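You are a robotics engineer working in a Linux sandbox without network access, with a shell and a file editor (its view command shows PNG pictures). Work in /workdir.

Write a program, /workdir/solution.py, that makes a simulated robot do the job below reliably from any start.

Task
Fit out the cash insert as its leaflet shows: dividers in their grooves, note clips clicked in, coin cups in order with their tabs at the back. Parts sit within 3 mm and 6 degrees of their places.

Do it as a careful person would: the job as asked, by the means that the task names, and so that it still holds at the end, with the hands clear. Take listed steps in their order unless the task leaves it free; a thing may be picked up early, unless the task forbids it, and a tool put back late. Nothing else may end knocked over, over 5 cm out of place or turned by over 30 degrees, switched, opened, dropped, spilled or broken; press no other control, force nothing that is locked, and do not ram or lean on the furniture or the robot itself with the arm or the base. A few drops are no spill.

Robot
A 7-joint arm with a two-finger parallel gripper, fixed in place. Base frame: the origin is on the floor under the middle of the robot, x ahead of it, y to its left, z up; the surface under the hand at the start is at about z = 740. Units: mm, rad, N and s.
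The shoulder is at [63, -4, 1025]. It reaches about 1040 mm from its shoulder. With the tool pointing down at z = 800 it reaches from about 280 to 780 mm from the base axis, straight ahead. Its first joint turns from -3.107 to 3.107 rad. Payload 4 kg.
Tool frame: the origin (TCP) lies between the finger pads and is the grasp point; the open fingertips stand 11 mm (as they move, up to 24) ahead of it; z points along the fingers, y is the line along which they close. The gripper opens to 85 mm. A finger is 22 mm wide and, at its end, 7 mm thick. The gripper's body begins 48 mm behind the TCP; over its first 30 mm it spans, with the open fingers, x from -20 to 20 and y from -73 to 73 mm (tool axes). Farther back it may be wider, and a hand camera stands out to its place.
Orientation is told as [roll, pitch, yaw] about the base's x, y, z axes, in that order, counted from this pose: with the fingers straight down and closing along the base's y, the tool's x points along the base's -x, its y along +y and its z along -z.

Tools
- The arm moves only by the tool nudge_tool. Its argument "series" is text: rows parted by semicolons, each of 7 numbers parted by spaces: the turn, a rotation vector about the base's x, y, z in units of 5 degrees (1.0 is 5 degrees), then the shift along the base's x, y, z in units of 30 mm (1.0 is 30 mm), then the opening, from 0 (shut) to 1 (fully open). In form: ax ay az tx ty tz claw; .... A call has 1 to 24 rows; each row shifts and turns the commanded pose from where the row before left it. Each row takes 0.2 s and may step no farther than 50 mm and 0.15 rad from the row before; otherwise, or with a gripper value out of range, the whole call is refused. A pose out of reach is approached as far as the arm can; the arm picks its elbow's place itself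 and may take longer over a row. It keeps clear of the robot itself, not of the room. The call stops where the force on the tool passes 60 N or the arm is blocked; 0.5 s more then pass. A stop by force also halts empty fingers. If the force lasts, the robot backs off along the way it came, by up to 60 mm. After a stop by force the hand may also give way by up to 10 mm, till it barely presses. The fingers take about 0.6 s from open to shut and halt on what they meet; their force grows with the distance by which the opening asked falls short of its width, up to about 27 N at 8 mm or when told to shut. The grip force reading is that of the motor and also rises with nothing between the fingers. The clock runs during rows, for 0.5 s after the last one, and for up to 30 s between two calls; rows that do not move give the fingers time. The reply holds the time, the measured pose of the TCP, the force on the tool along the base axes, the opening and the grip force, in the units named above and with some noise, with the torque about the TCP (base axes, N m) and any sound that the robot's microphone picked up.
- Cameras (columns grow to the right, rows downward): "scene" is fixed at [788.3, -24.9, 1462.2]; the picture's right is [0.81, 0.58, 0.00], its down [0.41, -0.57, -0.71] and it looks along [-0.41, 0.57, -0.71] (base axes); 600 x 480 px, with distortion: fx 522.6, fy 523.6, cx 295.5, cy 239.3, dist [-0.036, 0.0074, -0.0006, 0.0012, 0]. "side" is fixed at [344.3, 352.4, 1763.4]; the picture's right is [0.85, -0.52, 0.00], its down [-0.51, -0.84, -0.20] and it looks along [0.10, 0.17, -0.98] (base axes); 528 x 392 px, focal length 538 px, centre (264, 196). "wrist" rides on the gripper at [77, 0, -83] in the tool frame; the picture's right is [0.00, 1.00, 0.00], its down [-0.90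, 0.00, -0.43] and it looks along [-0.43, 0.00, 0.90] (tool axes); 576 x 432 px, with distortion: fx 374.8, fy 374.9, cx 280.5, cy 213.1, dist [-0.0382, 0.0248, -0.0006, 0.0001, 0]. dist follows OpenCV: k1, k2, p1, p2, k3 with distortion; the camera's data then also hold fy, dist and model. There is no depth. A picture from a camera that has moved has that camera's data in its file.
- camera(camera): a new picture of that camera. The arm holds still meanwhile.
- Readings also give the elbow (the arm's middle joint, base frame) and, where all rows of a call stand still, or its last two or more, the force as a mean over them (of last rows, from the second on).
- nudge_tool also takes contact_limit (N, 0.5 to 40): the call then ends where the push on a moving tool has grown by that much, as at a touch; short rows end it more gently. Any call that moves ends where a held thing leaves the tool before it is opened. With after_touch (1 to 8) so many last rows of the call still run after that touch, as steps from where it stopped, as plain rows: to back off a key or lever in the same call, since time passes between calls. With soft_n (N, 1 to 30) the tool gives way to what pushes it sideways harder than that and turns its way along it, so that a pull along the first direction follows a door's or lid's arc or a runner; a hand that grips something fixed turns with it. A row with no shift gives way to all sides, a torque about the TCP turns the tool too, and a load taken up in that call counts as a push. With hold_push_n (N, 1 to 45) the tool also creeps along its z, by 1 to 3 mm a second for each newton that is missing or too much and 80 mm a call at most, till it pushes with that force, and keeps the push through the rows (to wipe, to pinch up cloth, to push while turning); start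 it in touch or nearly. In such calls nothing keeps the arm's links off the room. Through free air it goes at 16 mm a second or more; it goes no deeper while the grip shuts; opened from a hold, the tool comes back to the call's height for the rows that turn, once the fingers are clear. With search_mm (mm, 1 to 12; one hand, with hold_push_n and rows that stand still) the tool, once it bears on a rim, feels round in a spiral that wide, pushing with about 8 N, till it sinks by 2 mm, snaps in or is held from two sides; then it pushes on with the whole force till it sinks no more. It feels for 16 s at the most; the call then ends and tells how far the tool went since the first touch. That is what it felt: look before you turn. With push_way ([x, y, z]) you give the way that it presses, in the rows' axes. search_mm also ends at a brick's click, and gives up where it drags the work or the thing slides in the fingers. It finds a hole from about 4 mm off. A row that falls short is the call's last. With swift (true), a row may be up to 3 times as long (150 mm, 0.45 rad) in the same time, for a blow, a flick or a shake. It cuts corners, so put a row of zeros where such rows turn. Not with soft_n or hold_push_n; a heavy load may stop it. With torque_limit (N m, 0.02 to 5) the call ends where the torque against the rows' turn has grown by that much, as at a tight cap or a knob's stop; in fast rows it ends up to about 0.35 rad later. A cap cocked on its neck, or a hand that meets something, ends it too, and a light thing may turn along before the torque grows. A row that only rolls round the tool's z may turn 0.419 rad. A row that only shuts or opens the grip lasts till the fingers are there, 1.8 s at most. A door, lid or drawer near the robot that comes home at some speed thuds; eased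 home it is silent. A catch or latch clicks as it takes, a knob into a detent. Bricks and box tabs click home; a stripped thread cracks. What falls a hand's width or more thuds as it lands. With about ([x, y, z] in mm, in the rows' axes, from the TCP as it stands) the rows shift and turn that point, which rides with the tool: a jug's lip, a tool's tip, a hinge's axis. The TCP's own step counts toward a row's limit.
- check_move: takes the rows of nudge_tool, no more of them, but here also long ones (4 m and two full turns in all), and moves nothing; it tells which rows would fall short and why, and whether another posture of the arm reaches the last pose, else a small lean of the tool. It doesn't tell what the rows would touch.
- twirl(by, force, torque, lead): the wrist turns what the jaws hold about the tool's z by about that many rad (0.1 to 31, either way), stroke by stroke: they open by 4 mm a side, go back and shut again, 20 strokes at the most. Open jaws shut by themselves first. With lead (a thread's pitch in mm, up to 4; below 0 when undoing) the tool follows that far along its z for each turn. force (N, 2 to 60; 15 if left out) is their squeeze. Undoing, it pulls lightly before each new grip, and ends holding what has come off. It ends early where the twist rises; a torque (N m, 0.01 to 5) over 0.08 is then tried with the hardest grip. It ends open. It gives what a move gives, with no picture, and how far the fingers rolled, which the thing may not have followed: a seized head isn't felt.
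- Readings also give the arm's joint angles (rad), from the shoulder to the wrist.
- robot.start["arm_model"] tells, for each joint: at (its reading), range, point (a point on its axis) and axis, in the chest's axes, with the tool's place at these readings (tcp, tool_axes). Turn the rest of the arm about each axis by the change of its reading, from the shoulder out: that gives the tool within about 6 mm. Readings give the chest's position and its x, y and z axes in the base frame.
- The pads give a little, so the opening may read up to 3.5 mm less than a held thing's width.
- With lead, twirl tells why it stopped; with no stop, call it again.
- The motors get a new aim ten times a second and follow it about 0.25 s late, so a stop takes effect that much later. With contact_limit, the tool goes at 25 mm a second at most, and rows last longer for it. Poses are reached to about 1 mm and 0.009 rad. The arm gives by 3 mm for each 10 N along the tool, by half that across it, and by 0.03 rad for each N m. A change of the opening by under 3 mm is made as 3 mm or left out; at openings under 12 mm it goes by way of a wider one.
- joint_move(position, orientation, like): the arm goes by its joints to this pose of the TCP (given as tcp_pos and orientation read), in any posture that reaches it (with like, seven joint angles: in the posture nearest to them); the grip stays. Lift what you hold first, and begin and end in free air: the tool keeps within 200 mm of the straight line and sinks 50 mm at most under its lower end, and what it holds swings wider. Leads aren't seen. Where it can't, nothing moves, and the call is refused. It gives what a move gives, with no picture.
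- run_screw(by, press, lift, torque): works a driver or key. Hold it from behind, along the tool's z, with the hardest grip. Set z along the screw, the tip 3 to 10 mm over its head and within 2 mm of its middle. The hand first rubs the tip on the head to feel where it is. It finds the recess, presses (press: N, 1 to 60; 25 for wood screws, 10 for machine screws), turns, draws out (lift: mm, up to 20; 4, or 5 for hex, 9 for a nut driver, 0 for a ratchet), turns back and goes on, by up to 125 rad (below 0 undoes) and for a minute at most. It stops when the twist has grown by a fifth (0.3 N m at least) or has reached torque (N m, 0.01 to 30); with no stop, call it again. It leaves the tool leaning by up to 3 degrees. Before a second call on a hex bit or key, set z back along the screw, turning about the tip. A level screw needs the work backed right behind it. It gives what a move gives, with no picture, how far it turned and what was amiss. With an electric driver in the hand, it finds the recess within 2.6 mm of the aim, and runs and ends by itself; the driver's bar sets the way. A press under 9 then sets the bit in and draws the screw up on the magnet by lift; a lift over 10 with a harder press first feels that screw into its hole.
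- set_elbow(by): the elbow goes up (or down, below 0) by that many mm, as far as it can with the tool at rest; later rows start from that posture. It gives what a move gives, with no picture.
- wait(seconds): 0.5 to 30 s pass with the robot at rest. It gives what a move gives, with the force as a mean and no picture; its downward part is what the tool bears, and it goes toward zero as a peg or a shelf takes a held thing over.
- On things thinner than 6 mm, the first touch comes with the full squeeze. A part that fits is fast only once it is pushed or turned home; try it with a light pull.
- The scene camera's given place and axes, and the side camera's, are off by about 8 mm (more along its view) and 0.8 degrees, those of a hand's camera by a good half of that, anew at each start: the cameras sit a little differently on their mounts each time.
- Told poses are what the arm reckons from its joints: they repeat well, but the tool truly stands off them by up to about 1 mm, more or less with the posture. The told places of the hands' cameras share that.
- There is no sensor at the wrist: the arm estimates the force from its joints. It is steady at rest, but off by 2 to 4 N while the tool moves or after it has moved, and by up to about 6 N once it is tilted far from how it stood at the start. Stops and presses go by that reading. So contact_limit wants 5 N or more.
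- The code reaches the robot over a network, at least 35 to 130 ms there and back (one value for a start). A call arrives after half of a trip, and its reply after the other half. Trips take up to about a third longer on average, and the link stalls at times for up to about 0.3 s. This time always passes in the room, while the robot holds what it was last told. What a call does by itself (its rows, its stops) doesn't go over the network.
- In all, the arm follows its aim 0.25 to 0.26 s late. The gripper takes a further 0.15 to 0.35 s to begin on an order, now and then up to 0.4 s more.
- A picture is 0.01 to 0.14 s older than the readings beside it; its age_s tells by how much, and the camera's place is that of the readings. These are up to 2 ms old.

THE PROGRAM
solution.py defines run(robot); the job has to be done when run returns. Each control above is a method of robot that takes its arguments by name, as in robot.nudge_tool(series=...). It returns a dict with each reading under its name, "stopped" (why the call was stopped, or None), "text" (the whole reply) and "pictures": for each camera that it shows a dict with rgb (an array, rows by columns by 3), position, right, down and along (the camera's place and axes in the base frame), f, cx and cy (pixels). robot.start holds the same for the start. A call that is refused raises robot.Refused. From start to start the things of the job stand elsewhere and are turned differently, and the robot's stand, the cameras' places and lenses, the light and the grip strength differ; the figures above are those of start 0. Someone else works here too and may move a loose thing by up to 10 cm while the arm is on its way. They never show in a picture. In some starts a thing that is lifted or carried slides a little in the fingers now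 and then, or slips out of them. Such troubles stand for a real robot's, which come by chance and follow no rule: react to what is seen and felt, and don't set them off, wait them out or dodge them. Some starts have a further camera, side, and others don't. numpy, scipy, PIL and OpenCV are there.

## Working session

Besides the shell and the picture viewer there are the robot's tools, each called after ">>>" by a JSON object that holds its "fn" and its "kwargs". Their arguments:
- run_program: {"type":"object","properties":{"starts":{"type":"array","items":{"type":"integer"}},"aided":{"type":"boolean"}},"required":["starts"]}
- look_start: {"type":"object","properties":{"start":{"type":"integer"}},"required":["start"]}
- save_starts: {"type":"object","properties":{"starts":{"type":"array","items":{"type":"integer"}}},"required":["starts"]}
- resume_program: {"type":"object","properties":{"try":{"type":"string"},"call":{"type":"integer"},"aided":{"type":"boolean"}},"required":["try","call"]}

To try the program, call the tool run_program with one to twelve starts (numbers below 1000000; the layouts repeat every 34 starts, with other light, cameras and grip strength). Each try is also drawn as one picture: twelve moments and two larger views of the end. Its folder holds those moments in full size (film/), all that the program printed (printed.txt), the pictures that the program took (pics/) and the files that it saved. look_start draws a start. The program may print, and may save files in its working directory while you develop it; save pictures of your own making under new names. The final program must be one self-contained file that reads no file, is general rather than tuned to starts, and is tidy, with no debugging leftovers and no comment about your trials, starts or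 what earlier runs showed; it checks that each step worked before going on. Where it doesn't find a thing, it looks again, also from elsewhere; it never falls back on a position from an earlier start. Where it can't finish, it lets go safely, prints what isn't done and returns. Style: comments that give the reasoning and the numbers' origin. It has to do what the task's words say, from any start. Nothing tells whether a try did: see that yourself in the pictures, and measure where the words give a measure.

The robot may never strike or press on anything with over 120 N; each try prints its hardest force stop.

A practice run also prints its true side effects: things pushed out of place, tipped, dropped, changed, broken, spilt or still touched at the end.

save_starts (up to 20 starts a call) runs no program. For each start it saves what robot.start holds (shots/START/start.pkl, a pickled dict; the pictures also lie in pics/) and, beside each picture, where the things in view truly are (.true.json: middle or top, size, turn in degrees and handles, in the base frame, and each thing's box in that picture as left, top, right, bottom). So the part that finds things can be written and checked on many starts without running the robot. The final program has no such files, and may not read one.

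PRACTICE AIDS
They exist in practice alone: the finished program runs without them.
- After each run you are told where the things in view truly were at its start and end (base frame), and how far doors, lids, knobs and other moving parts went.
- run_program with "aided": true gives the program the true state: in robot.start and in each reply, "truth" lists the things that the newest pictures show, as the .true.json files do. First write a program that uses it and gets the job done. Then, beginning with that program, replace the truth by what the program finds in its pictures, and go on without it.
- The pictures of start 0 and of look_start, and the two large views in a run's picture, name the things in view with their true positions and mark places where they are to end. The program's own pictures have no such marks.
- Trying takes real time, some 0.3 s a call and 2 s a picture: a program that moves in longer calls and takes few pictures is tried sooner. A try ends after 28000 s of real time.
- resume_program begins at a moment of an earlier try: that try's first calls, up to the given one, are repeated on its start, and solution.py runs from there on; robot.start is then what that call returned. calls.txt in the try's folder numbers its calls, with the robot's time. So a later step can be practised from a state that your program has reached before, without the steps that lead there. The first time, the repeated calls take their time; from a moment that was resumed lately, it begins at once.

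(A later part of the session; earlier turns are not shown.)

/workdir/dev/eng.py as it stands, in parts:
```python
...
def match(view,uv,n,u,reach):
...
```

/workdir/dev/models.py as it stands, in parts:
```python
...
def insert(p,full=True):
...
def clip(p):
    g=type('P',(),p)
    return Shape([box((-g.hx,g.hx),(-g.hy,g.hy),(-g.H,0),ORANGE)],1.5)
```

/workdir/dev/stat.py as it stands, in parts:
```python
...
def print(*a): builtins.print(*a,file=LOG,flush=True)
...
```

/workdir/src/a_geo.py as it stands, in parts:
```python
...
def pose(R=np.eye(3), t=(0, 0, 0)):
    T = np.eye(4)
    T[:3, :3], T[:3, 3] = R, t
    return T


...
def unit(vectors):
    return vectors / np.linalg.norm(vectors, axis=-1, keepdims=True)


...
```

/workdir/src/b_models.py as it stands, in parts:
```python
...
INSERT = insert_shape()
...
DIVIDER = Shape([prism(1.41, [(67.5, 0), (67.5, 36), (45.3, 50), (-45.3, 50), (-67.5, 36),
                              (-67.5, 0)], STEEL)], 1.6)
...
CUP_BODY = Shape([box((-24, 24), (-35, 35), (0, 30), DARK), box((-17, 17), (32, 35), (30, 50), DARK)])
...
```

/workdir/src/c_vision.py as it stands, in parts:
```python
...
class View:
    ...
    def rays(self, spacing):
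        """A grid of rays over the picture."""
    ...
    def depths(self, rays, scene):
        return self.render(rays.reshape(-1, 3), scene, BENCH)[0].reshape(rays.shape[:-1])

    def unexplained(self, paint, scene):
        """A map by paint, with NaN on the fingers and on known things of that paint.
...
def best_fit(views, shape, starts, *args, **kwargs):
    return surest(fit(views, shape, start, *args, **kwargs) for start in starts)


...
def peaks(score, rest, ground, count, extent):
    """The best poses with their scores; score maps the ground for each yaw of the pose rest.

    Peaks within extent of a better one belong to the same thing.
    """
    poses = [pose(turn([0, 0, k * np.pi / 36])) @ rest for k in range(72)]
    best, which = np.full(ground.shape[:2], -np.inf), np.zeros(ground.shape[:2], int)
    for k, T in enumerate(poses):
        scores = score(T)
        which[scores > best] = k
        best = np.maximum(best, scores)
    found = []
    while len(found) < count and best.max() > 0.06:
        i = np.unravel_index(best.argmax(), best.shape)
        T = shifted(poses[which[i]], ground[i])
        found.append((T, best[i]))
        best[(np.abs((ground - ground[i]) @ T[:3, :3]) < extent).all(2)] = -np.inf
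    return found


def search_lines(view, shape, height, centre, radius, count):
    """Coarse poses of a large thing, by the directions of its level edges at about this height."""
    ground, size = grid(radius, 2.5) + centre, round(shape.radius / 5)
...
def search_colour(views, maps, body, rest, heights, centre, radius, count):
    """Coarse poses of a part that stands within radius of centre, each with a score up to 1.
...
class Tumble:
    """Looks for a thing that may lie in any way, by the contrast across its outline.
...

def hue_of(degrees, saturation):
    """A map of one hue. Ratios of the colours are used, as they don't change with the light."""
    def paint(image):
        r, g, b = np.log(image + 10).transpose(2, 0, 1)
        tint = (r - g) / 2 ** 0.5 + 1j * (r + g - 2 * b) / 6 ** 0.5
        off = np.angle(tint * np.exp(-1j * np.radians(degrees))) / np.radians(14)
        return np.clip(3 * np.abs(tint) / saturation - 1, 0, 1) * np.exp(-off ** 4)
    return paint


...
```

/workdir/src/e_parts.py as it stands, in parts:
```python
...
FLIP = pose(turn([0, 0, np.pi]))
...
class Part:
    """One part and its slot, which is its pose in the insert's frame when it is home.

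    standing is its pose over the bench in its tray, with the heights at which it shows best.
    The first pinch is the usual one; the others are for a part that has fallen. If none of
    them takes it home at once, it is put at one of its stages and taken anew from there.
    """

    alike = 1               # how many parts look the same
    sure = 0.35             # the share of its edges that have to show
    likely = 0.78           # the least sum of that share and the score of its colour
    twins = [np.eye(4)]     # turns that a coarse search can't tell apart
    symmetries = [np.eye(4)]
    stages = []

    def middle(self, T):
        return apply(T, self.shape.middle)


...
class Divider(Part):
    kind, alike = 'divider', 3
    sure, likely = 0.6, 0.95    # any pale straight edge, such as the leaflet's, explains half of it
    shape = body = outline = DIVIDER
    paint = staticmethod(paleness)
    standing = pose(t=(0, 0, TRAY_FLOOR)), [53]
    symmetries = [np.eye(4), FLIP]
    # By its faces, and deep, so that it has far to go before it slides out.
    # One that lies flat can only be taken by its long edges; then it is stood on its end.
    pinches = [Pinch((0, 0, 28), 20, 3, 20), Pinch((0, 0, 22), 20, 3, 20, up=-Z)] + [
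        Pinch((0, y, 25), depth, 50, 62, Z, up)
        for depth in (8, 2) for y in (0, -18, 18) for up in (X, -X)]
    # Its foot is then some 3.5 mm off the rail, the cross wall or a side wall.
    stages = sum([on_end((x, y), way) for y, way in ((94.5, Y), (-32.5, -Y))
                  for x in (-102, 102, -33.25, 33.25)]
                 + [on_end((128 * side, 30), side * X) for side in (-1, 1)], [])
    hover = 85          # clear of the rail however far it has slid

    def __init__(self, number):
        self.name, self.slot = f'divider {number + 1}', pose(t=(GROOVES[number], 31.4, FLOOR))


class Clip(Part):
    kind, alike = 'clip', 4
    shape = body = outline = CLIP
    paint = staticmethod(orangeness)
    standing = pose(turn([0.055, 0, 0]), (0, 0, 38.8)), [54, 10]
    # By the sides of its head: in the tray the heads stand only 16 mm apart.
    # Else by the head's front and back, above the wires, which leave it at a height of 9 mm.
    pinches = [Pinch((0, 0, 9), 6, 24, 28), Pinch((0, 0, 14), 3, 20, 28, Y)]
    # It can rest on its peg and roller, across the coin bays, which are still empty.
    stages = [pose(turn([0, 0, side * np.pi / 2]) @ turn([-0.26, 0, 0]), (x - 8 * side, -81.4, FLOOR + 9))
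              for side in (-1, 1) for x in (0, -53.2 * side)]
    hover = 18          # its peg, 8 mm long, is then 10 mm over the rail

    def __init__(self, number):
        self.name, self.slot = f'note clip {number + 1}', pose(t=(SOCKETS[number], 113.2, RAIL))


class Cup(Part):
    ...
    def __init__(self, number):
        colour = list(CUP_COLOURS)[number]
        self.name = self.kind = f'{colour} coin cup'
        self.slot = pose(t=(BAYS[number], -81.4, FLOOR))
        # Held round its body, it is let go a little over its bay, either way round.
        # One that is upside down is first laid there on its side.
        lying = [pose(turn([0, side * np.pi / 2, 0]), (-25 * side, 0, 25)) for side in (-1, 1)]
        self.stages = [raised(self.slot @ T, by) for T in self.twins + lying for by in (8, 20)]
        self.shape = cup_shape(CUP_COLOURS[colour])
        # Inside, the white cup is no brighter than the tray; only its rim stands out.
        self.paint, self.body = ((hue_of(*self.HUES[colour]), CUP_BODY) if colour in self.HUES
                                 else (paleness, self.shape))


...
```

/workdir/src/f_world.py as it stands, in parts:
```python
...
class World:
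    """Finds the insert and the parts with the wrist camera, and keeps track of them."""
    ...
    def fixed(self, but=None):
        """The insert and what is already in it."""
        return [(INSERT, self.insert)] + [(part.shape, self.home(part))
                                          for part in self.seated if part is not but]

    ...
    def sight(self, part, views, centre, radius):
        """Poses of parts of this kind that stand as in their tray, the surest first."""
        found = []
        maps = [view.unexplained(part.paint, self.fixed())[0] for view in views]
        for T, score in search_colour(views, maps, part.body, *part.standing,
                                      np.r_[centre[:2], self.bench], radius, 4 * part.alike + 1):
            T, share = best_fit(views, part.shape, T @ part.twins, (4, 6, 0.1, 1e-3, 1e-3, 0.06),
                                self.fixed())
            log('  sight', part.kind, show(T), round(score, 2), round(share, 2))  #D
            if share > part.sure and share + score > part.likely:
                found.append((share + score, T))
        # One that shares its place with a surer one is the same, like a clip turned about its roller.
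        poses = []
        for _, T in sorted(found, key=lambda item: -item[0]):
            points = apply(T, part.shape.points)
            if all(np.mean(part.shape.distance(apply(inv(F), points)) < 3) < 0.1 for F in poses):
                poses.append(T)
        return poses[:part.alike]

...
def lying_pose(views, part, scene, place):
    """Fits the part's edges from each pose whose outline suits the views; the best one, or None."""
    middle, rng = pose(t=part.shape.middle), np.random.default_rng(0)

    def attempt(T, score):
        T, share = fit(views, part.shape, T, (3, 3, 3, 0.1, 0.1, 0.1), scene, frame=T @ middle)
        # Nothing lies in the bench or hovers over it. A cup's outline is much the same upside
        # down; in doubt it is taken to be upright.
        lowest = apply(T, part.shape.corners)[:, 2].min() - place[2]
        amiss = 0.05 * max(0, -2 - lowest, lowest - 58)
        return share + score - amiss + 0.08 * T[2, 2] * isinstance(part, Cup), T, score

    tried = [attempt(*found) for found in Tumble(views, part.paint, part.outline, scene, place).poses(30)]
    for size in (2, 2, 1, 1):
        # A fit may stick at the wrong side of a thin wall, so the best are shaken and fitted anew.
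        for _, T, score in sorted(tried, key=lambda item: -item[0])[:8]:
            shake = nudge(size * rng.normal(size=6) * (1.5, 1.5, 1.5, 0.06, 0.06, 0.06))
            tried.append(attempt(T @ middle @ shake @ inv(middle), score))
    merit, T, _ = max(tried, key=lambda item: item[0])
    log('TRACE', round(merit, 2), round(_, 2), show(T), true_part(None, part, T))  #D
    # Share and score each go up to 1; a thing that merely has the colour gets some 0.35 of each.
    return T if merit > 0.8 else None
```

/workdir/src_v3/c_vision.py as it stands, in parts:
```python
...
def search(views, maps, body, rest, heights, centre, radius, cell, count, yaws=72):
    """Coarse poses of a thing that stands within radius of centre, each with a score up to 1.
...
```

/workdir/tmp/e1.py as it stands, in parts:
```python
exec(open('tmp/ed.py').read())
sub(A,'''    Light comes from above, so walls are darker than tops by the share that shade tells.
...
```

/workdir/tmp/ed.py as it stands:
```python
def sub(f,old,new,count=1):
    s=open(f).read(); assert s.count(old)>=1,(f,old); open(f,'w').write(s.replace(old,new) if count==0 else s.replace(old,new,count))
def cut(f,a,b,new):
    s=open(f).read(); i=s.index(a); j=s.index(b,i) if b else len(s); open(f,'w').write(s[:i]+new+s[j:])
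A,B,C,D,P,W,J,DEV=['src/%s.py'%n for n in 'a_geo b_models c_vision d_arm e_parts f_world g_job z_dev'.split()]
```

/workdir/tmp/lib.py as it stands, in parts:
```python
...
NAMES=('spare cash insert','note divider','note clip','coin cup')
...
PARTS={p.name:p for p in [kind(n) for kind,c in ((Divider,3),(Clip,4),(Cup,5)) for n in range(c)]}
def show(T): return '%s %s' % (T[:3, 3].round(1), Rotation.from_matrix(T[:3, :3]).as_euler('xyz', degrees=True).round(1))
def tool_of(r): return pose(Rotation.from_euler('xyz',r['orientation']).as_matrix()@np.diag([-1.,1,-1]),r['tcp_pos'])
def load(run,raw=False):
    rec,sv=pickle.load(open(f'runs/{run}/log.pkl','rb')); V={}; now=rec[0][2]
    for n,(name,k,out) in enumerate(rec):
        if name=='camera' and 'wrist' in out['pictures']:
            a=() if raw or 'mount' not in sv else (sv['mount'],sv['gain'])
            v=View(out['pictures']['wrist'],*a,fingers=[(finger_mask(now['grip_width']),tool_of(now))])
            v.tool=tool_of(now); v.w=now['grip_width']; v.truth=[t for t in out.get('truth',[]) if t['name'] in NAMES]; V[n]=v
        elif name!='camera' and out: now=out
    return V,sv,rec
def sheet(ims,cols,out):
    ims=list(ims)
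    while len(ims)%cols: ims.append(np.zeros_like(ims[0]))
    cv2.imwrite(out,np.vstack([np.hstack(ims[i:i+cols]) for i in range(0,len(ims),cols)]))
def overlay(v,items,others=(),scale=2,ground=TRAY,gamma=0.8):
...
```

```bash
cd /workdir && ls runs | tr '\n' ' ' | tail -c 900; echo; sed -n 1,75p runs/021_start126/log.txt | cut -c1-200
```

```text
1_start20 011_start22 011_start26 011_start28 011_start32 011_start4 011_start6 012_start0 012_start6 013_start1 013_start10 013_start16 013_start2 013_start22 013_start28 014_start0 014_start1 014_start10 014_start12 014_start5 014_start6 014_start7 014_start9 015_start1 015_start16 015_start22 015_start3 015_start4 015_start8 016_start0 017_start1 017_start16 017_start22 017_start7 018_start1 018_start16 018_start3 018_start8 019_start101 019_start102 019_start103 019_start104 019_start105 019_start106 019_start107 019_start108 019_start109 019_start110 019_start111 019_start112 020_start113 020_start114 020_start115 020_start116 020_start117 020_start118 020_start119 020_start120 020_start121 020_start122 020_start123 020_start124 021_start125 021_start126 021_start127 021_start128 021_start129 021_start130 021_start131 021_start132 021_start133 021_start134 021_start135 021_start136 
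   #1 t8 [383.5, 318.0, 1081.8] F [1.6, -0.7, -0.9] w 85.2 0.0   
   #2 pic
spot [406.74 339.71 740.  ] 0.78
   #3 t12 [395.7, 366.7, 951.8] F [1.7, -0.8, 0.2] w 85.2 0.1   
   #4 pic
   #5 t16 [438.9, 324.2, 951.7] F [1.1, -0.6, -0.6] w 85.2 0.1   
   #6 pic
calib [0.96 2.66 0.45] [-0.3  -0.08 -0.14] [405.4 333.8 739.9] [  -0. -0.  -122.4] [0.78 0.8  0.73]
   #7 t21 [154.8, 550.2, 1062.5] F [1.8, -1.0, -0.3] w 85.2 0.1   
   #8 pic
   #9 t22 [271.2, 425.9, 1062.1] F [1.7, -1.7, -0.5] w 85.2 0.0   
   #10 pic
   #11 t25 [495.8, 199.1, 1061.9] F [2.0, -2.1, -0.3] w 85.2 0.0   
   #12 pic
   #13 t26 [619.3, 80.1, 1062.1] F [1.4, -1.0, -0.6] w 85.2 0.0   
   #14 pic
  sight divider [658.6 205.1 743.9] [  0. 0.  140.4] 0.48 0.81
  sight divider [695.6 174.5 743.9] [ -0. 0.  140.4] 0.47 0.79
  sight divider [621.4 235.5 743.9] [ -0. 0.  140.4] 0.47 0.81
  sight divider [572.9 421.4 743.9] [-0.   0.  39.9] 0.43 0.31
  sight divider [591.9 398.1 743.9] [-0.   0.  39.6] 0.4 0.27
  sight divider [528.9 464.7 743.9] [ 0.  -0.  39.1] 0.39 0.26
  sight divider [111.7 432.2 743.9] [  0. 0.  136.8] 0.38 0.33
  sight divider [ 74.9 457.8 743.9] [ -0. 0.  137.7] 0.38 0.37
  sight divider [371.  654.2 743.9] [ 0.   0.  39.3] 0.34 0.28
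  sight divider [  3.2 381.6 743.9] [ 0.   0.  84.1] 0.34 0.07
  sight divider [452.9 554.6 743.9] [-0.  -0.  39.2] 0.34 0.27
  sight divider [383.  715.  743.9] [ -0. 0.  124.6] 0.33 0.35
  sight divider [447.9 -63.8 743.9] [-0.   0.   8.1] 0.33 0.05
  sight clip [573.  132.9 778.6] [  3.2  -0.  -39.4] 0.92 0.54
  sight clip [603.8 107.4 778.6] [  3.2  -0.  -39.5] 0.92 0.56
  sight clip [635.1  81.8 778.7] [  3.2  -0.  -39.7] 0.91 0.55
  sight clip [542.4 158.3 778.6] [  3.2  -0.  -39.7] 0.91 0.59
  sight clip [  7.1 665.  778.7] [ 3.1 -0.2 12.9] 0.38 0.17
  sight clip [141.  770.  778.6] [  3.1  -0.1 107.2] 0.37 0.09
  sight clip [ 38.4 602.7 778.7] [  3.1   0.2 -42.9] 0.36 0.09
  sight clip [ 53.1 755.3 778.6] [   3.1   -0.1 -118.1] 0.35 0.09
  sight clip [ 43.9 737.4 778.7] [   3.2   -0.  -119.3] 0.31 0.09
  sight clip [105.3 787.9 778.7] [ 3.2 -0.  90.1] 0.3 0.0
  sight clip [147.2 744.3 778.7] [ 3.2 -0.1 91.3] 0.3 0.07
  sight clip [166.7 719.1 778.6] [  3.1  -0.2 133.5] 0.29 0.14
  sight clip [ 65.3 658.3 778.8] [  3.1   0.  -35.4] 0.27 0.1
  sight clip [ 69.3 794.4 778.8] [ 3.2 -0.  85.2] 0.27 0.08
  sight clip [ 87.3 620.6 778.5] [  3.1   0.2 -69.1] 0.27 0.16
  sight clip [701.5  23.7 778.9] [   3.1   -0.1 -128.6] 0.26 0.15
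  sight clip [662.3  52.7 778.7] [   3.2 0.  -130.6] 0.26 0.14
  sight white coin cup [ 87.8 435.9 743.9] [  0.   -0.  -42.4] 0.39 0.54
  sight white coin cup [ 67.7 322.6 743.9] [   0.  0.  -118.1] 0.23 0.05
  sight white coin cup [388.7   3.6 743.9] [ 0.   0.  26.5] 0.22 0.03
  sight white coin cup [111.  460.9 743.9] [  0. 0.  136.9] 0.21 0.27
  sight white coin cup [394.2 680.  743.9] [   0.  0.  -141.5] 0.2 0.17
  sight yellow coin cup [225.3 585.9 743.9] [  0. 0.  -42.5] 0.85 0.54
  sight yellow coin cup [209.1 568.3 743.9] [  0.   -0.  -42.4] 0.51 0.25
  sight yellow coin cup [239.3 601.3 743.9] [  0.   -0.  -42.5] 0.5 0.3
  sight yellow coin cup [133.6 635.4 743.9] [  0.   -0.  -22.1] 0.38 0.09
  sight yellow coin cup [ 35.7 622.6 743.9] [ -0. 0.  -40.3] 0.37 0.14
  sight green coin cup [217.3 458.5 743.9] [  0.   -0.  -42.2] 0.79 0.44
  sight green coin cup [228.9 471.2 743.9] [  0.   -0.  -42.5] 0.46 0.27
  sight green coin cup [199.4 438.2 743.9] [  0. 0.  139.1] 0.46 0.26
  sight green coin cup [230.2 452.9 743.9] [ 0.   0.  96.5] 0.3 0.11
  sight green coin cup [205.1 471.  743.9] [  -0.  0.  -178.5] 0.29 0.11
  sight blue coin cup [146.7 381.5 743.8] [  0.   -0.  -42.6] 0.69 0.45
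  sight blue coin cup [134.7 368.6 743.9] [  0. 0.  137.7] 0.5 0.25
  sight blue coin cup [164.8 401.3 743.8] [ -0. 0.  137.7] 0.43 0.24
  sight blue coin cup [130.8 393.9 743.9] [  -0. -0.  -173.1] 0.32 0.11
  sight blue coin cup [143.1 360.4 743.9] [   0. -0.  -131.4] 0.27 0.21
  sight red coin cup [158.2 512.7 743.8] [  0. 0.  -42.6] 0.83 0.42
  sight red coin cup [178.  534.5 743.8] [ -0.   -0.  137.7] 0.49 0.22
  sight red coin cup [140.8 494.3 743.8] [  0.   -0.  136.6] 0.47 0.25
  sight red coin cup [144.1 525.7 743.9] [  0. 0.  -41.9] 0.32 0.16
  sight red coin cup [172.8 501.8 743.9] [ 0.  -0.  89.9] 0.3 0.11
survey ['gre', 'cli', 'div', 'blu', 'cli', 'div', 'cli', 'red', 'yel', 'div', 'whi', 'cli']
== divider 1
   #15 t44 [657.1, 201.0, 915.6] F [0.9, 0.1, -0.1] w 85.2 0.1   
   #16 pic
```

```bash
cd /workdir && cp -r src src_v4 && python3 - <<'E'
exec(open('tmp/ed.py').read())
sub(C,'''def hue_of(degrees''','''def ridges(image):
    """Thin bright lines of any tint, such as rims. Broad white things, like paper, don't count."""
    least = np.log(image.min(2) + 10)
    ridge = cv2.dilate(cv2.morphologyEx(least, cv2.MORPH_TOPHAT, np.ones((9, 9))), np.ones((2, 2)))
    return np.clip(ridge / 0.35, 0, 1) * np.clip((least - np.log(90)) / 0.4, 0, 1)


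def hue_of(degrees''')
sub(P,"    paint = staticmethod(paleness)\n","    paints = [paleness, ridges]\n")
sub(P,"    paint = staticmethod(orangeness)\n","    paints = [orangeness]\n")
sub(P,'''        self.paint, self.body = ((hue_of(*self.HUES[colour]), CUP_BODY) if colour in self.HUES
                                 else (paleness, self.shape))''','''        self.paints, self.body = (([hue_of(*self.HUES[colour])], CUP_BODY) if colour in self.HUES
                                  else ([paleness, ridges], self.shape))''')
sub(P,"    symmetries = [np.eye(4), FLIP]\n","    twins = [pose(t=(0, y, 0)) for y in (0, -14, 14)]\n    symmetries = [np.eye(4), FLIP]\n")
sub(P,"    sure = 0.35 ","    sure = 0.25 ")
sub(P,"# turns that a coarse search can't tell apart","# poses that a coarse search can't tell apart")
sub(W,"Tumble(views, part.paint,","Tumble(views, part.paints[0],")
cut(W,"        found = []\n        maps","        # One that shares",'''        found = []
        for paint in part.paints:
            maps = [view.unexplained(paint, self.fixed())[0] for view in views]
            for T, score in search_colour(views, maps, part.body, *part.standing,
                                          np.r_[centre[:2], self.bench], radius, 3 * part.alike + 1):
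                T, share = best_fit(views, part.shape, T @ part.twins, (4, 6, 0.1, 1e-3, 1e-3, 0.06),
                                    self.fixed())
                log('  sight', part.kind, show(T), round(score, 2), round(share, 2))  #D
                if share > part.sure and share + score > part.likely:
                    found.append((share + score, T))
''')
E
cat > tmp/r29.py <<'E'
# evaluates sight() on recorded surveys and close looks
exec(open('tmp/lib.py').read())
import re
runs=sorted(glob.glob('runs/02[01]_start*'))[int(sys.argv[1])::2]
LOG=[]
def log(*a): LOG.append(a)
class FakeArm: pass
for d in runs:
    V,sv,rec=load(d[5:]); L=open(d+'/log.txt').read().splitlines()
    pics=[];cur=None;seated=[];done=set();out=[]
    for l in L:
        m=re.match(r' +#(\d+) pic',l)
        if m: pics.append(int(m[1]))
        if l.startswith('== '):
            if cur: seated.append(PARTS[cur])
            cur=l[3:].strip()
        m=re.match(r' +sight (divider|white coin cup|green coin cup|clip|blue coin cup|red coin cup|yellow coin cup) \[(.*?)\]',l)
        if m and (pics[-1],m[1]) not in done:
            done.add((pics[-1],m[1])); part=next(p for p in PARTS.values() if p.kind==m[1])
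            survey=cur is None
            if not survey and m[1] not in ('divider','white coin cup'): continue
            if not survey and cur.split()[0]!=m[1].split()[0]: continue
            views=[V[n] for n in pics[-4 if survey else -2:]]
            w=World(None,list(PARTS.values())); w.insert=sv['insert']; w.bench=w.insert[2,3]; w.seated=seated
            key={'divider':'divider','clip':'clip'}.get(m[1],'cup')
            true=np.array([t['centre'] for v in views for t in v.truth if key in t['name']])
            c=w.insert[:3,3] if survey else np.array(m[2].split(),float)
            LOG.clear(); t0=time.time(); F=w.sight(part,views,c,560 if survey else 150)
            err=[np.linalg.norm(true-part.middle(T),axis=1).min() for T in F]
            n=part.alike if survey or part.alike==1 else 3-len(seated)
            sc=sorted([(a[3]+a[4],a[3],a[4]) for a in LOG],reverse=True)
            flag='' if len(F)==n and max(err)<3 else ' <<<<'
            if flag: out.append(f"{'S' if survey else 'c'} {m[1]} {len(F)}/{n} {np.round(err,1)} {np.array(sc[:7])[:,1:].tolist()} {time.time()-t0:.1f}s"+flag)
    print(d,*out,sep='\n   ',flush=True)
E
(timeout 560 python3 tmp/r29.py 0 > tmp/o0.txt 2>&1 & timeout 560 python3 tmp/r29.py 1 > tmp/o1.txt 2>&1; wait); cat tmp/o0.txt tmp/o1.txt | cut -c1-260
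```

```text
runs/020_start113
runs/020_start115
runs/020_start117
runs/020_start119
   c divider 2/3 [0.8 1.5] [[0.59, 0.9], [0.5, 0.9], [0.4, 0.74], [0.34, 0.74], [0.53, 0.39], [0.53, 0.37], [0.31, 0.52]] 4.0s <<<<
runs/020_start121
runs/020_start123
runs/021_start125
   S green coin cup 1/1 [3.2] [[0.83, 0.34], [0.5, 0.2], [0.51, 0.18], [0.31, 0.09]] 2.5s <<<<
runs/021_start127
runs/021_start129
runs/021_start131
runs/021_start133
runs/021_start135
runs/020_start114
runs/020_start116
runs/020_start118
runs/020_start120
runs/020_start122
runs/020_start124
runs/021_start126
runs/021_start128
runs/021_start130
   c divider 0/3 [] [[0.7, 0.29], [0.65, 0.3], [0.57, 0.3], [0.4, 0.39], [0.37, 0.39], [0.42, 0.3], [0.41, 0.3]] 2.5s <<<<
   c divider 0/3 [] [[0.62, 0.37], [0.6, 0.38], [0.5, 0.37], [0.39, 0.36], [0.33, 0.39], [0.4, 0.3], [0.38, 0.32]] 2.3s <<<<
   c divider 0/2 [] [[0.73, 0.36], [0.57, 0.38], [0.57, 0.37], [0.43, 0.37], [0.47, 0.31], [0.43, 0.33], [0.36, 0.34]] 3.7s <<<<
   c divider 1/2 [196.3] [[0.65, 0.73], [0.43, 0.64], [0.29, 0.74], [0.39, 0.43], [0.16, 0.66], [0.14, 0.54], [0.11, 0.54]] 2.3s <<<<
   c divider 0/1 [] [[0.62, 0.27], [0.54, 0.29], [0.42, 0.4], [0.41, 0.28], [0.32, 0.34], [0.32, 0.34], [0.32, 0.32]] 3.2s <<<<
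runs/021_start132
runs/021_start134
runs/021_start136
```

```bash
cd /workdir && grep -n "^==\|SURVEY\|survey\|SWEEP\|TRACE\|DRAG\|AGAIN\|NOT SEEN\|LATER" runs/021_start130/log.txt | cut -c1-170 | head -70; grep -n "sight divider" runs/021_start130/log.txt | awk '$NF>0.6' | cut -c1-150
```

```text
72:survey ['cli', 'gre', 'cli', 'blu', 'cli', 'yel', 'red', 'cli', 'whi']
73:== divider 1
137:survey ['cli', 'gre', 'cli', 'blu', 'cli', 'yel', 'red', 'cli', 'whi']
138:SWEEP
145:TRACE 0.84 0.37 [670.1 637.4 804.5] [134.8  22.2  68.4] TRUE [-214.1  -37.4  115.5] tilt 0 z 769.0
146:DRAG
151:AGAIN divider 1
158:TRACE 0.77 0.37 [701.5 585.5 794.8] [179.3   2.7  51.1] TRUE [-190.5   85.8   11. ] tilt 0 z 769.0
222:survey ['cli', 'div', 'gre', 'cli', 'blu', 'cli', 'yel', 'red', 'cli', 'whi']
270:== divider 2
334:SURVEY ['cli', 'gre', 'cli', 'blu', 'cli', 'yel', 'red', 'cli', 'whi']
335:SWEEP
342:TRACE 0.71 0.4 [581.5 671.9 764.3] [ -27.3  -25.1 -117.2] TRUE [ 109.2  -58.7 -104.4] tilt 0 z 771.0
349:TRACE 1.07 0.35 [727.5 563.9 742.7] [ 0.1 30.8 51.3] TRUE [-186.4 -100.7 -105.2] tilt 0 z 769.0
350:DRAG
356:AGAIN divider 2
363:TRACE 0.99 0.4 [722.3 594.  818.3] [ 179.1   10.2 -124.2] TRUE [ 235.6 -105.6  -18.9] tilt 0 z 769.0
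364:DRAG
370:AGAIN divider 2
377:TRACE 1.1 0.45 [718.7 599.4 802.9] [-177.7   12.9 -124.1] TRUE [ 234.8 -111.9  -39.7] tilt 0 z 769.0
378:DRAG
384:AGAIN divider 2
391:TRACE 0.98 0.39 [654.6 644.7 797. ] [-142.5  -30.1   41.6] TRUE [-167.1 -127.2  -11.6] tilt 0 z 771.0
392:DRAG
398:AGAIN divider 2
405:TRACE 0.81 0.34 [672.3 667.  743.6] [-2.5 35.4 46.8] TRUE [-175.6  126.2 -110.7] tilt 0 z 771.0
406:DRAG
425:AGAIN divider 2
489:SURVEY ['cli', 'gre', 'cli', 'blu', 'cli', 'yel', 'red', 'cli', 'whi']
490:SWEEP
497:TRACE 0.45 0.16 [547.6 597.8 778.3] [ 0.1 32.8 39.5] TRUE [-54.5  70.5 -69. ] tilt 0 z 771.0
504:TRACE 0.75 0.32 [720.2 668.4 788.2] [-167.9   43.3 -179.1] TRUE [ 209.9  -91.2 -183.4] tilt 0 z 771.0
511:TRACE 0.39 0.19 [540.6 816.8 787.8] [ 21.  -25.8 -77.3] TRUE [ 158.  -160.3  -65.2] tilt 0 z 771.0
518:TRACE 1.05 0.17 [679.6 343.8 743. ] [ -0.1   0.1 -51.1] TRUE [0.1 0.4 1. ] tilt 0 z 769.0
549:== divider 3
613:SURVEY ['cli', 'gre', 'cli', 'blu', 'cli', 'yel', 'red', 'cli', 'whi']
614:SWEEP
621:TRACE 0.48 0.17 [591.8 544.5 779.1] [ 1.3 31.4 40. ] TRUE [-54.8  73.4 -69.7] tilt 0 z 771.0
628:TRACE 0.79 0.32 [765.7 548.2 802.7] [  93.7   27.3 -154.5] TRUE [231.5  91.6  95.4] tilt 0 z 771.0
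635:TRACE 0.64 0.17 [535.  827.9 828.1] [-177.6  -24.9  -99.4] TRUE [185.4  55.1 122. ] tilt 0 z 771.0
642:TRACE 1.09 0.23 [709.8 306.3 743.6] [ -0.1   0.2 -51.2] TRUE [ 0.3 -0.   0.4] tilt 0 z 769.0
673:== note clip 1
726:== note clip 2
779:== note clip 3
832:== note clip 4
885:== white coin cup
927:== yellow coin cup
969:== green coin cup
1011:== blue coin cup
1053:== red coin cup
178:  sight divider [648.7 382.1 743.8] [  0.   -0.  129.2] 0.33 0.91
227:  sight divider [709.2 307.  743.6] [  0.   -0.  129.1] 0.37 0.89
228:  sight divider [648.6 381.6 743.6] [  0.   -0.  129.1] 0.36 0.89
229:  sight divider [678.9 344.3 743.6] [  0.   -0.  129.1] 0.33 0.9
233:  sight divider [678.5 282.4 743.7] [  0. 0.  128.5] 0.19 0.65
```

```bash
cd /workdir && cat > tmp/r30.py <<'E'
exec(open('tmp/lib.py').read())
import re
V,sv,rec=load('021_start130'); L=open('runs/021_start130/log.txt').read().splitlines()
ims=[]
for upto,seated in ((137,[]),(334,['divider 1']),(489,['divider 1']),(613,['divider 1','divider 2'])):
    pics=[int(m[1]) for l in L[:upto] if (m:=re.match(r' +#(\d+) pic',l))][-4:]
    first=[l for l in L[upto-64:upto] if 'sight divider' in l][0]; c=np.array(re.search(r'\[(.*?)\]',first)[1].split(),float)
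    w=World(None,list(PARTS.values())); w.insert=sv['insert']; w.bench=w.insert[2,3]; w.seated=[PARTS[s] for s in seated]
    def log(*a):
        if a[3]+a[4]>0.9: print(*a)
    print(upto,pics); F=w.sight(PARTS['divider 1'],[V[n] for n in pics],w.insert[:3,3],560); print([show(T) for T in F])
    print(' two'); F=w.sight(PARTS['divider 1'],[V[n] for n in pics[-2:]],c,150); print([show(T) for T in F])
    if F: ims+=[overlay(V[n],[(DIVIDER,T) for T in F],scale=1.5) for n in pics[-2:]]
sheet(ims[:4],2,'tmp/a.png')
E
python3 tmp/r30.py
```

```text
137 [16, 18, 20, 22]
  sight divider [698.5 551.5 743.7] [-0.  0. 48.] 0.7 0.29
  sight divider [709.3 307.6 743.7] [  0.    0.  129.2] 0.77 0.9
  sight divider [679.  344.8 743.7] [  0.   -0.  129.2] 0.71 0.91
  sight divider [648.7 382.1 743.7] [  0.   -0.  129.2] 0.7 0.91
  sight divider [694.8 555.1 743.7] [-0.   0.  49.3] 0.65 0.29
  sight divider [147.1 635.6 743.7] [ -0.    0.  133.4] 0.61 0.39
  sight divider [722.5 318.3 743.7] [  0.  -0. 129.] 0.48 0.62
  sight divider [683.3 348.2 743.7] [  0.   0. 129.] 0.47 0.66
  sight divider [654.  386.4 743.7] [  0.    0.  129.4] 0.44 0.64
['[709.3 307.6 743.7] [  0.    0.  129.2]', '[679.  344.8 743.7] [  0.   -0.  129.2]', '[648.7 382.1 743.7] [  0.   -0.  129.2]']
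 two
  sight divider [708.8 543.6 743.7] [ 0.  -0.  48.7] 0.7 0.29
  sight divider [694.5 555.4 743.7] [ 0.   0.  49.5] 0.65 0.3
[]
334 [76, 78, 80, 82]
  sight divider [723.1 557.  743.7] [-0.  0. 51.] 0.72 0.36
  sight divider [716.3 562.3 743.7] [-0.   0.  51.3] 0.57 0.37
  sight divider [710.  306.4 743.8] [  0.   -0.  128.9] 0.73 0.9
  sight divider [680.  343.6 743.8] [  0.    0.  128.9] 0.69 0.91
  sight divider [151.3 639.2 743.7] [  0.    0.  133.3] 0.63 0.39
  sight divider [717.9 561.1 743.7] [-0.   0.  51.2] 0.57 0.38
  sight divider [719.9 314.4 743.7] [  0.   -0.  128.7] 0.49 0.66
  sight divider [110.7 594.7 743.7] [ 0.   0.  43.3] 0.47 0.45
  sight divider [685.7 348.1 743.8] [  0.    0.  128.7] 0.44 0.65
  sight divider [691.9 291.7 743.7] [ -0.  -0. 129.] 0.4 0.63
  sight divider [662.9 329.8 743.8] [ -0.   -0.  129.3] 0.38 0.53
['[710.  306.4 743.8] [  0.   -0.  128.9]', '[680.  343.6 743.8] [  0.    0.  128.9]']
 two
  sight divider [723.8 556.4 743.7] [-0.   0.  51.1] 0.73 0.36
  sight divider [716.5 562.3 743.7] [ 0.   0.  51.5] 0.57 0.37
  sight divider [717.8 561.2 743.7] [-0.   0.  51.1] 0.57 0.38
[]
489 [147, 149, 151, 153]
  sight divider [421.  410.1 743.7] [-0.  -0.  39.9] 0.66 0.61
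  sight divider [410.2 423.2 743.7] [-0.   0.  40.1] 0.47 0.56
  sight divider [710.1 306.2 743.8] [  0.   -0.  128.9] 0.68 0.9
  sight divider [680.1 343.5 743.8] [  0.   -0.  128.9] 0.65 0.91
  sight divider [146.4 635.  743.7] [ -0.    0.  133.5] 0.61 0.4
  sight divider [110.3 595.6 743.7] [ 0.  -0.  43.4] 0.49 0.44
  sight divider [726.9 319.7 743.7] [  0.   -0.  128.7] 0.42 0.59
  sight divider [686.8 348.7 743.8] [  0.    0.  128.6] 0.41 0.63
  sight divider [693.3 292.6 743.8] [ -0.  -0. 129.] 0.4 0.64
  sight divider [666.  332.1 743.8] [ -0.   -0.  129.3] 0.36 0.55
['[710.1 306.2 743.8] [  0.   -0.  128.9]', '[680.1 343.5 743.8] [  0.   -0.  128.9]', '[421.  410.1 743.7] [-0.  -0.  39.9]']
 two
  sight divider [417.6 414.2 743.7] [-0.  -0.  39.5] 0.65 0.73
  sight divider [410.3 423.2 743.7] [-0.  -0.  39.7] 0.43 0.64
  sight divider [421.1 410.  743.7] [-0.  -0.  39.5] 0.29 0.74
['[417.6 414.2 743.7] [-0.  -0.  39.5]']
613 [203, 205, 207, 209]
  sight divider [741.  589.7 743.7] [-0.   0.  46.9] 0.61 0.3
  sight divider [710.  306.1 743.7] [  0.   -0.  128.9] 0.76 0.9
  sight divider [151.1 639.4 743.7] [  0.    0.  133.3] 0.61 0.39
  sight divider [110.3 595.2 743.7] [-0.   0.  43.4] 0.49 0.45
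  sight divider [723.5 316.9 743.7] [  0.   -0.  128.7] 0.44 0.62
  sight divider [693.  292.3 743.7] [ -0.  -0. 129.] 0.43 0.65
['[710.  306.1 743.7] [  0.   -0.  128.9]']
 two
[]
```

View /workdir/tmp/a.png

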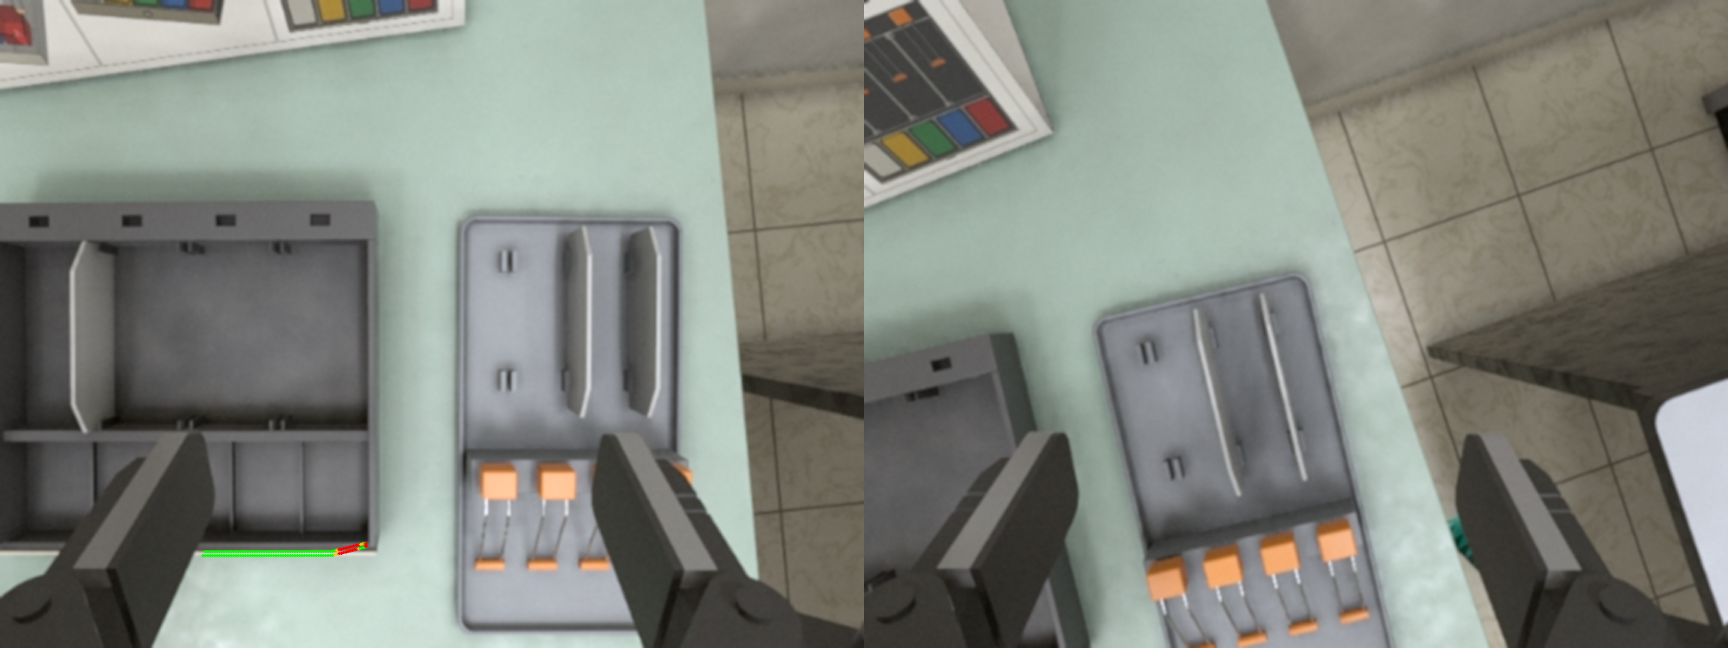

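```bash
cd /workdir && cat > tmp/r31.py <<'E'
import glob,re,numpy as np
for kind in ('divider','clip','cup'):
    T=[];F=[]
    for d in sorted(glob.glob('runs/01[3-9]_start*')+glob.glob('runs/02*_start*')):
        cur=''
        try: L=open(d+'/log.txt').read().splitlines()
        except: continue
        for l in L:
            if l.startswith('== '): cur=l
            m=re.match(r'TRACE (\S+) (\S+) \[(.*?)\] \[(.*?)\] TRUE \[(.*?)\]',l)
            if m and kind in cur:
                e=np.linalg.norm(np.array(m[5].split(),float)); (T if e<8 else F).append((float(m[1]),float(m[2]),round(e),d[5:]))
    print(kind,'true',[(a,b) for a,b,e,d in sorted(T)][:22]); print('  false',sorted(F,reverse=True)[:14])
E
python3 tmp/r31.py
```

```text
divider true [(0.77, 0.3), (0.84, 0.29), (0.92, 0.27), (0.95, 0.22), (1.04, 0.28), (1.05, 0.17), (1.05, 0.26), (1.09, 0.23), (1.09, 0.3), (1.13, 0.3), (1.18, 0.4), (1.19, 0.33), (1.2, 0.36), (1.2, 0.4), (1.21, 0.41), (1.21, 0.41), (1.22, 0.38), (1.22, 0.41), (1.23, 0.48), (1.24, 0.38), (1.25, 0.43), (1.26, 0.5)]
  false [(1.1, 0.45, 263, '021_start130'), (1.1, 0.41, 235, '018_start16'), (1.07, 0.35, 237, '021_start130'), (1.07, 0.11, 144, '018_start16'), (1.0, 0.34, 145, '018_start3'), (0.99, 0.4, 259, '021_start130'), (0.98, 0.39, 210, '021_start130'), (0.95, 0.36, 231, '018_start3'), (0.94, 0.35, 231, '018_start3'), (0.88, 0.37, 206, '018_start16'), (0.88, 0.11, 190, '018_start16'), (0.87, 0.26, 8, '018_start16'), (0.84, 0.37, 246, '021_start130'), (0.82, 0.32, 196, '018_start3')]
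clip true [(0.8, 0.34), (0.89, 0.36), (0.9, 0.42), (0.92, 0.43), (0.92, 0.48), (0.94, 0.4), (0.94, 0.41), (0.94, 0.42), (0.94, 0.43), (0.94, 0.5), (0.95, 0.41), (0.95, 0.49), (0.96, 0.41), (0.96, 0.43), (0.97, 0.4), (0.97, 0.44), (0.97, 0.44), (0.97, 0.45), (0.97, 0.45), (0.97, 0.52), (0.98, 0.46), (0.98, 0.47)]
  false [(0.92, 0.36, 51, '018_start1'), (0.7, 0.19, 28, '018_start1'), (0.67, 0.3, 81, '018_start1')]
cup true [(0.72, 0.33), (0.84, 0.21), (0.87, 0.22), (0.87, 0.34), (0.9, 0.34), (0.91, 0.33), (0.92, 0.35), (0.92, 0.41), (0.93, 0.36), (0.93, 0.46), (0.94, 0.41), (0.95, 0.37), (0.95, 0.38), (0.95, 0.39), (0.95, 0.42), (0.96, 0.39), (0.96, 0.41), (1.01, 0.43), (1.02, 0.49), (1.04, 0.42), (1.04, 0.59), (1.07, 0.31)]
  false [(0.51, 0.21, 9, '018_start8'), (0.51, 0.17, 64, '018_start8'), (0.46, 0.15, 36, '021_start125'), (0.39, 0.2, 382, '018_start8'), (0.37, 0.13, 172, '018_start8'), (0.33, 0.15, 220, '018_start8'), (0.21, 0.08, 240, '021_start125')]
```

```bash
cd /workdir && cat > tmp/r32.py <<'E'
exec(open('tmp/lib.py').read())
for s in range(34):
    L=[t for f in glob.glob(f'shots/{s}/pics/000_*.true.json') for t in json.load(open(f))['things']]
    ins=next(t for t in L if t['name']==NAMES[0]); c=np.array(ins['centre'][:2]); o=unit(c-(63,-4)); r=np.array([o[1],-o[0]])
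    f=lambda t:((np.array(t['centre'][:2])-c)@np.array([r,o]).T).round()
    lf=[t for t in L if 'leaf' in t['name']]
    P=np.array([f(t) for t in L if t['name'] in NAMES[1:]])
    if s==0: print({t['name'] for t in L}, lf[:1])
    print(s,'leaflet',f(lf[0]) if lf else None,lf[0]['size'] if lf else '', 'parts',P.min(0),P.max(0))
E
python3 tmp/r32.py
```

```text
{'spare cash insert', 'narrow parts tray', 'note divider', 'note clip', 'coin cup'} []
0 leaflet None  parts [-298. -138.] [303. 184.]
1 leaflet None  parts [-304. -122.] [348. 240.]
2 leaflet None  parts [-306. -114.] [316. 135.]
3 leaflet None  parts [-339. -187.] [306. 156.]
4 leaflet None  parts [-316.  -75.] [321. 137.]
5 leaflet None  parts [-335. -122.] [353. 180.]
6 leaflet None  parts [-322. -146.] [323. 129.]
7 leaflet [192. 243.] [420.0, 193.0, 265.0] parts [-319. -192.] [335. 196.]
8 leaflet None  parts [-320.  -57.] [335. 162.]
9 leaflet [111. 274.] [420.0, 193.0, 265.0] parts [-320. -174.] [307. 157.]
10 leaflet None  parts [-327.  -73.] [353. 177.]
11 leaflet None  parts [-333. -157.] [322. 195.]
12 leaflet [118. 287.] [420.0, 193.0, 265.0] parts [-332. -178.] [331. 178.]
13 leaflet None  parts [-294.  -39.] [332. 178.]
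14 leaflet None  parts [-305.  -73.] [322. 141.]
15 leaflet None  parts [-328. -144.] [326. 113.]
16 leaflet None  parts [-304. -115.] [327.  89.]
17 leaflet None  parts [-285.  -59.] [315. 228.]
18 leaflet None  parts [-325. -141.] [293.  89.]
19 leaflet None  parts [-316. -134.] [331.  78.]
20 leaflet None  parts [-316.  -78.] [339. 192.]
21 leaflet None  parts [-291. -107.] [325. 144.]
22 leaflet None  parts [-293. -164.] [338.  57.]
23 leaflet None  parts [-310. -109.] [332. 161.]
24 leaflet [-70. 304.] [420.0, 193.0, 265.0] parts [-305. -154.] [344.  95.]
25 leaflet None  parts [-334. -164.] [313. 141.]
26 leaflet [-35. 349.] [420.0, 193.0, 265.0] parts [-329. -109.] [326. 203.]
27 leaflet [118. 296.] [420.0, 193.0, 265.0] parts [-334. -120.] [336.  91.]
28 leaflet None  parts [-340. -183.] [331.  64.]
29 leaflet None  parts [-325. -115.] [338. 139.]
30 leaflet None  parts [-311. -151.] [353. 168.]
31 leaflet None  parts [-328. -127.] [336. 141.]
32 leaflet [ 17. 328.] [420.0, 193.0, 265.0] parts [-324.  -70.] [309. 143.]
33 leaflet None  parts [-306. -199.] [328. 207.]
```

```bash
cd /workdir && cat > tmp/r33.py <<'E'
exec(open('tmp/lib.py').read())
import re
res=[]
for d in sorted(glob.glob('runs/01[3-9]_start*')+glob.glob('runs/02*_start*')):
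    try: L=open(d+'/log.txt').read().splitlines()
    except: continue
    cur='';pics=[];todo=[];k=-1
    for l in L:
        if l.startswith('== '): cur=l
        if m:=re.match(r' +#(\d+) pic',l): pics.append(int(m[1]))
        if l.startswith('TRACE'): k+=1
        m=re.match(r'TRACE (\S+) (\S+) \[(.*?)\] \[(.*?)\] TRUE \[(.*?)\]',l)
        if m and ('divider' in cur or 'white' in cur) and float(m[1])>0.7: todo.append((m,pics[-3:],k,cur[3:].split(' [')[0].strip()))
    if not todo: continue
    V,sv,rec=load(d[5:])
    for m,pp,k,cur in todo:
        T=pose(Rotation.from_euler('xyz',np.array(m[4].split(),float),degrees=True).as_matrix(),np.array(m[3].split(),float))
        e=np.linalg.norm(np.array(m[5].split(),float)); n=sv['trace'][k]; part=PARTS[n['part']]
        scene=[(INSERT,n['insert'])]+[(PARTS[p].shape,n['insert']@PARTS[p].slot) for p in n['fixed']]+[(PARTS[p].shape,F) for p,F in n.get('waiting',[])]
        ring=[];ins=[]
        for v in [V[p] for p in pp]:
            mp=v.unexplained(paleness,scene)[0][1::3,1::3]; dep=v.depths(v.rays(3),[(part.outline,T)]); sil=np.uint8(dep<v.depths(v.rays(3),[]))
            r=(cv2.dilate(sil,np.ones((11,11)))-cv2.dilate(sil,np.ones((3,3))))>0
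            ring+=list(mp[r]); ins+=list(mp[sil>0])
        res.append((e>9,round(float(np.nanmean(np.minimum(2.5*np.array(ring),1))),2),round(float(np.nanmean(np.minimum(2.5*np.array(ins),1))),2),float(m[1]),float(m[2]),cur[:3],d[5:]))
for r in sorted(res): print(*r)
E
python3 tmp/r33.py 2>&1 | tail -90
```

```text
Shell command timed out.
Tool interaction exceeded 880.0 seconds.
```

```bash

```

```text
(no output)
```

```bash
cd /workdir; pkill -f r33.py; free -m; du -sh runs; df -h . | tail -1; ls -laS runs/*/log.pkl | head -8
```

```text
               total        used        free      shared  buff/cache   available
Mem:            3984         245        3835          13          54        3739
Swap:              0           0           0
9.7G	runs
/dev/vda        252G   12G   70G  15% /
-rw-r--r-- 1 agent agent 648531096 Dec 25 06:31 runs/018_start16/log.pkl
-rw-r--r-- 1 agent agent 369712209 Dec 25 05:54 runs/018_start8/log.pkl
-rw-r--r-- 1 agent agent 302255983 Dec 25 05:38 runs/018_start3/log.pkl
-rw-r--r-- 1 agent agent 277895784 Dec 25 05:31 runs/018_start1/log.pkl
-rw-r--r-- 1 agent agent 131610296 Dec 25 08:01 runs/021_start130/log.pkl
-rw-r--r-- 1 agent agent 116995522 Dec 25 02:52 runs/013_start28/log.pkl
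-rw-r--r-- 1 agent agent 113353267 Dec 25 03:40 runs/015_start3/log.pkl
-rw-r--r-- 1 agent agent 102101097 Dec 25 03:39 runs/015_start4/log.pkl
```

```bash
cd /workdir && python3 - <<'E'
exec(open('tmp/ed.py').read())
sub('tmp/lib.py',"def load(run,raw=False):","def load(run,raw=False,only=None):")
sub('tmp/lib.py',"        if name=='camera' and 'wrist' in out['pictures']:\n","        if name=='camera' and 'wrist' in out['pictures']:\n            if only is not None and n not in only: continue\n")
sub('tmp/r33.py',"V,sv,rec=load(d[5:])","V=rec=None; V,sv,rec=load(d[5:],only={p for t in todo for p in t[1]}); rec=None")
E
ulimit -v 3000000; timeout 400 python3 tmp/r33.py 2>&1 | tail -90
```

```text
False 0.06 0.8 1.04 0.28 div 018_start16
False 0.06 0.8 1.13 0.3 div 018_start16
False 0.08 0.78 1.14 0.36 whi 018_start8
False 0.12 0.7 1.07 0.31 whi 020_start118
False 0.12 0.76 0.87 0.26 div 018_start16
False 0.12 0.82 1.19 0.33 div 018_start16
False 0.12 0.9 1.3 0.52 div 018_start8
False 0.12 0.91 1.2 0.36 div 018_start8
False 0.13 0.99 1.3 0.51 div 018_start16
False 0.16 0.98 1.33 0.54 div 018_start8
False 0.16 0.98 1.35 0.57 div 018_start8
False 0.17 0.98 1.33 0.55 div 018_start8
False 0.17 0.98 1.33 0.55 div 018_start8
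False 0.17 0.99 1.34 0.56 div 018_start8
False 0.18 0.99 1.34 0.55 div 018_start8
False 0.19 0.94 1.23 0.48 div 018_start8
False 0.19 0.99 1.31 0.51 div 018_start8
False 0.19 0.99 1.35 0.56 div 018_start8
False 0.19 1.0 1.29 0.47 div 018_start16
False 0.2 0.95 1.29 0.49 div 018_start8
False 0.2 0.96 1.3 0.48 div 018_start8
False 0.2 0.98 1.31 0.51 div 018_start8
False 0.21 0.75 1.12 0.26 whi 018_start8
False 0.21 0.97 1.34 0.46 div 018_start3
False 0.21 0.99 1.32 0.5 div 018_start8
False 0.21 0.99 1.34 0.53 div 018_start8
False 0.22 0.99 1.31 0.53 div 018_start8
False 0.22 0.99 1.32 0.51 div 018_start8
False 0.22 0.99 1.33 0.52 div 018_start8
False 0.23 0.99 1.2 0.4 div 018_start8
False 0.23 0.99 1.27 0.51 div 018_start8
False 0.23 0.99 1.28 0.49 div 018_start8
False 0.23 0.99 1.29 0.51 div 018_start8
False 0.23 0.99 1.3 0.49 div 018_start8
False 0.23 0.99 1.3 0.5 div 018_start8
False 0.23 0.99 1.3 0.52 div 018_start8
False 0.23 0.99 1.31 0.5 div 018_start8
False 0.23 0.99 1.31 0.5 div 018_start8
False 0.24 0.99 1.31 0.49 div 018_start8
False 0.24 0.99 1.31 0.49 div 018_start8
False 0.24 0.99 1.32 0.49 div 018_start8
False 0.25 0.99 1.32 0.51 div 018_start8
False 0.25 0.99 1.33 0.51 div 018_start8
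False 0.33 0.94 1.31 0.41 div 018_start3
False 0.34 0.95 1.18 0.4 div 018_start3
False 0.35 0.95 1.27 0.41 div 018_start3
False 0.35 0.95 1.3 0.41 div 018_start3
False 0.35 0.96 1.33 0.4 div 018_start3
False 0.35 0.96 1.35 0.43 div 018_start3
False 0.36 0.95 1.21 0.41 div 018_start3
False 0.36 0.95 1.21 0.41 div 018_start3
False 0.36 0.95 1.22 0.41 div 018_start3
False 0.36 0.95 1.31 0.44 div 018_start3
False 0.36 0.96 1.24 0.38 div 018_start3
False 0.36 0.96 1.3 0.39 div 018_start3
False 0.37 0.95 1.22 0.38 div 018_start3
False 0.37 0.96 1.3 0.44 div 018_start3
False 0.37 0.96 1.33 0.42 div 018_start3
False 0.37 0.96 1.34 0.46 div 018_start3
False 0.37 0.97 1.35 0.45 div 018_start3
False 0.37 0.98 1.36 0.47 div 018_start3
False 0.38 0.97 1.25 0.43 div 018_start3
False 0.38 0.97 1.31 0.43 div 018_start3
False 0.4 0.94 1.32 0.38 div 018_start3
False 0.4 0.95 1.31 0.38 div 018_start3
False 0.42 0.96 1.33 0.38 div 018_start3
False 0.43 0.98 1.32 0.38 div 018_start3
True 0.01 0.81 0.88 0.11 div 018_start16
True 0.02 0.0 1.07 0.11 div 018_start16
True 0.09 0.75 0.78 0.25 div 018_start16
True 0.12 0.85 0.74 0.22 div 018_start16
True 0.17 0.45 1.07 0.35 div 021_start130
True 0.18 0.58 0.82 0.29 div 018_start16
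True 0.22 0.76 0.81 0.34 div 021_start130
True 0.26 0.8 0.95 0.36 div 018_start3
True 0.26 0.81 1.0 0.34 div 018_start3
True 0.27 0.8 0.94 0.35 div 018_start3
True 0.28 0.59 0.77 0.37 div 021_start130
True 0.28 0.87 0.79 0.38 div 018_start16
True 0.29 0.81 0.71 0.4 div 021_start130
True 0.29 0.91 1.1 0.41 div 018_start16
True 0.29 0.98 0.99 0.4 div 021_start130
True 0.29 0.99 1.1 0.45 div 021_start130
True 0.3 0.81 0.88 0.37 div 018_start16
True 0.31 0.58 0.79 0.32 div 021_start130
True 0.32 0.79 0.81 0.34 div 018_start3
True 0.36 0.99 0.98 0.39 div 021_start130
True 0.41 0.88 0.84 0.37 div 021_start130
True 0.42 0.66 0.75 0.32 div 021_start130
True 0.45 0.92 0.82 0.32 div 018_start3
```

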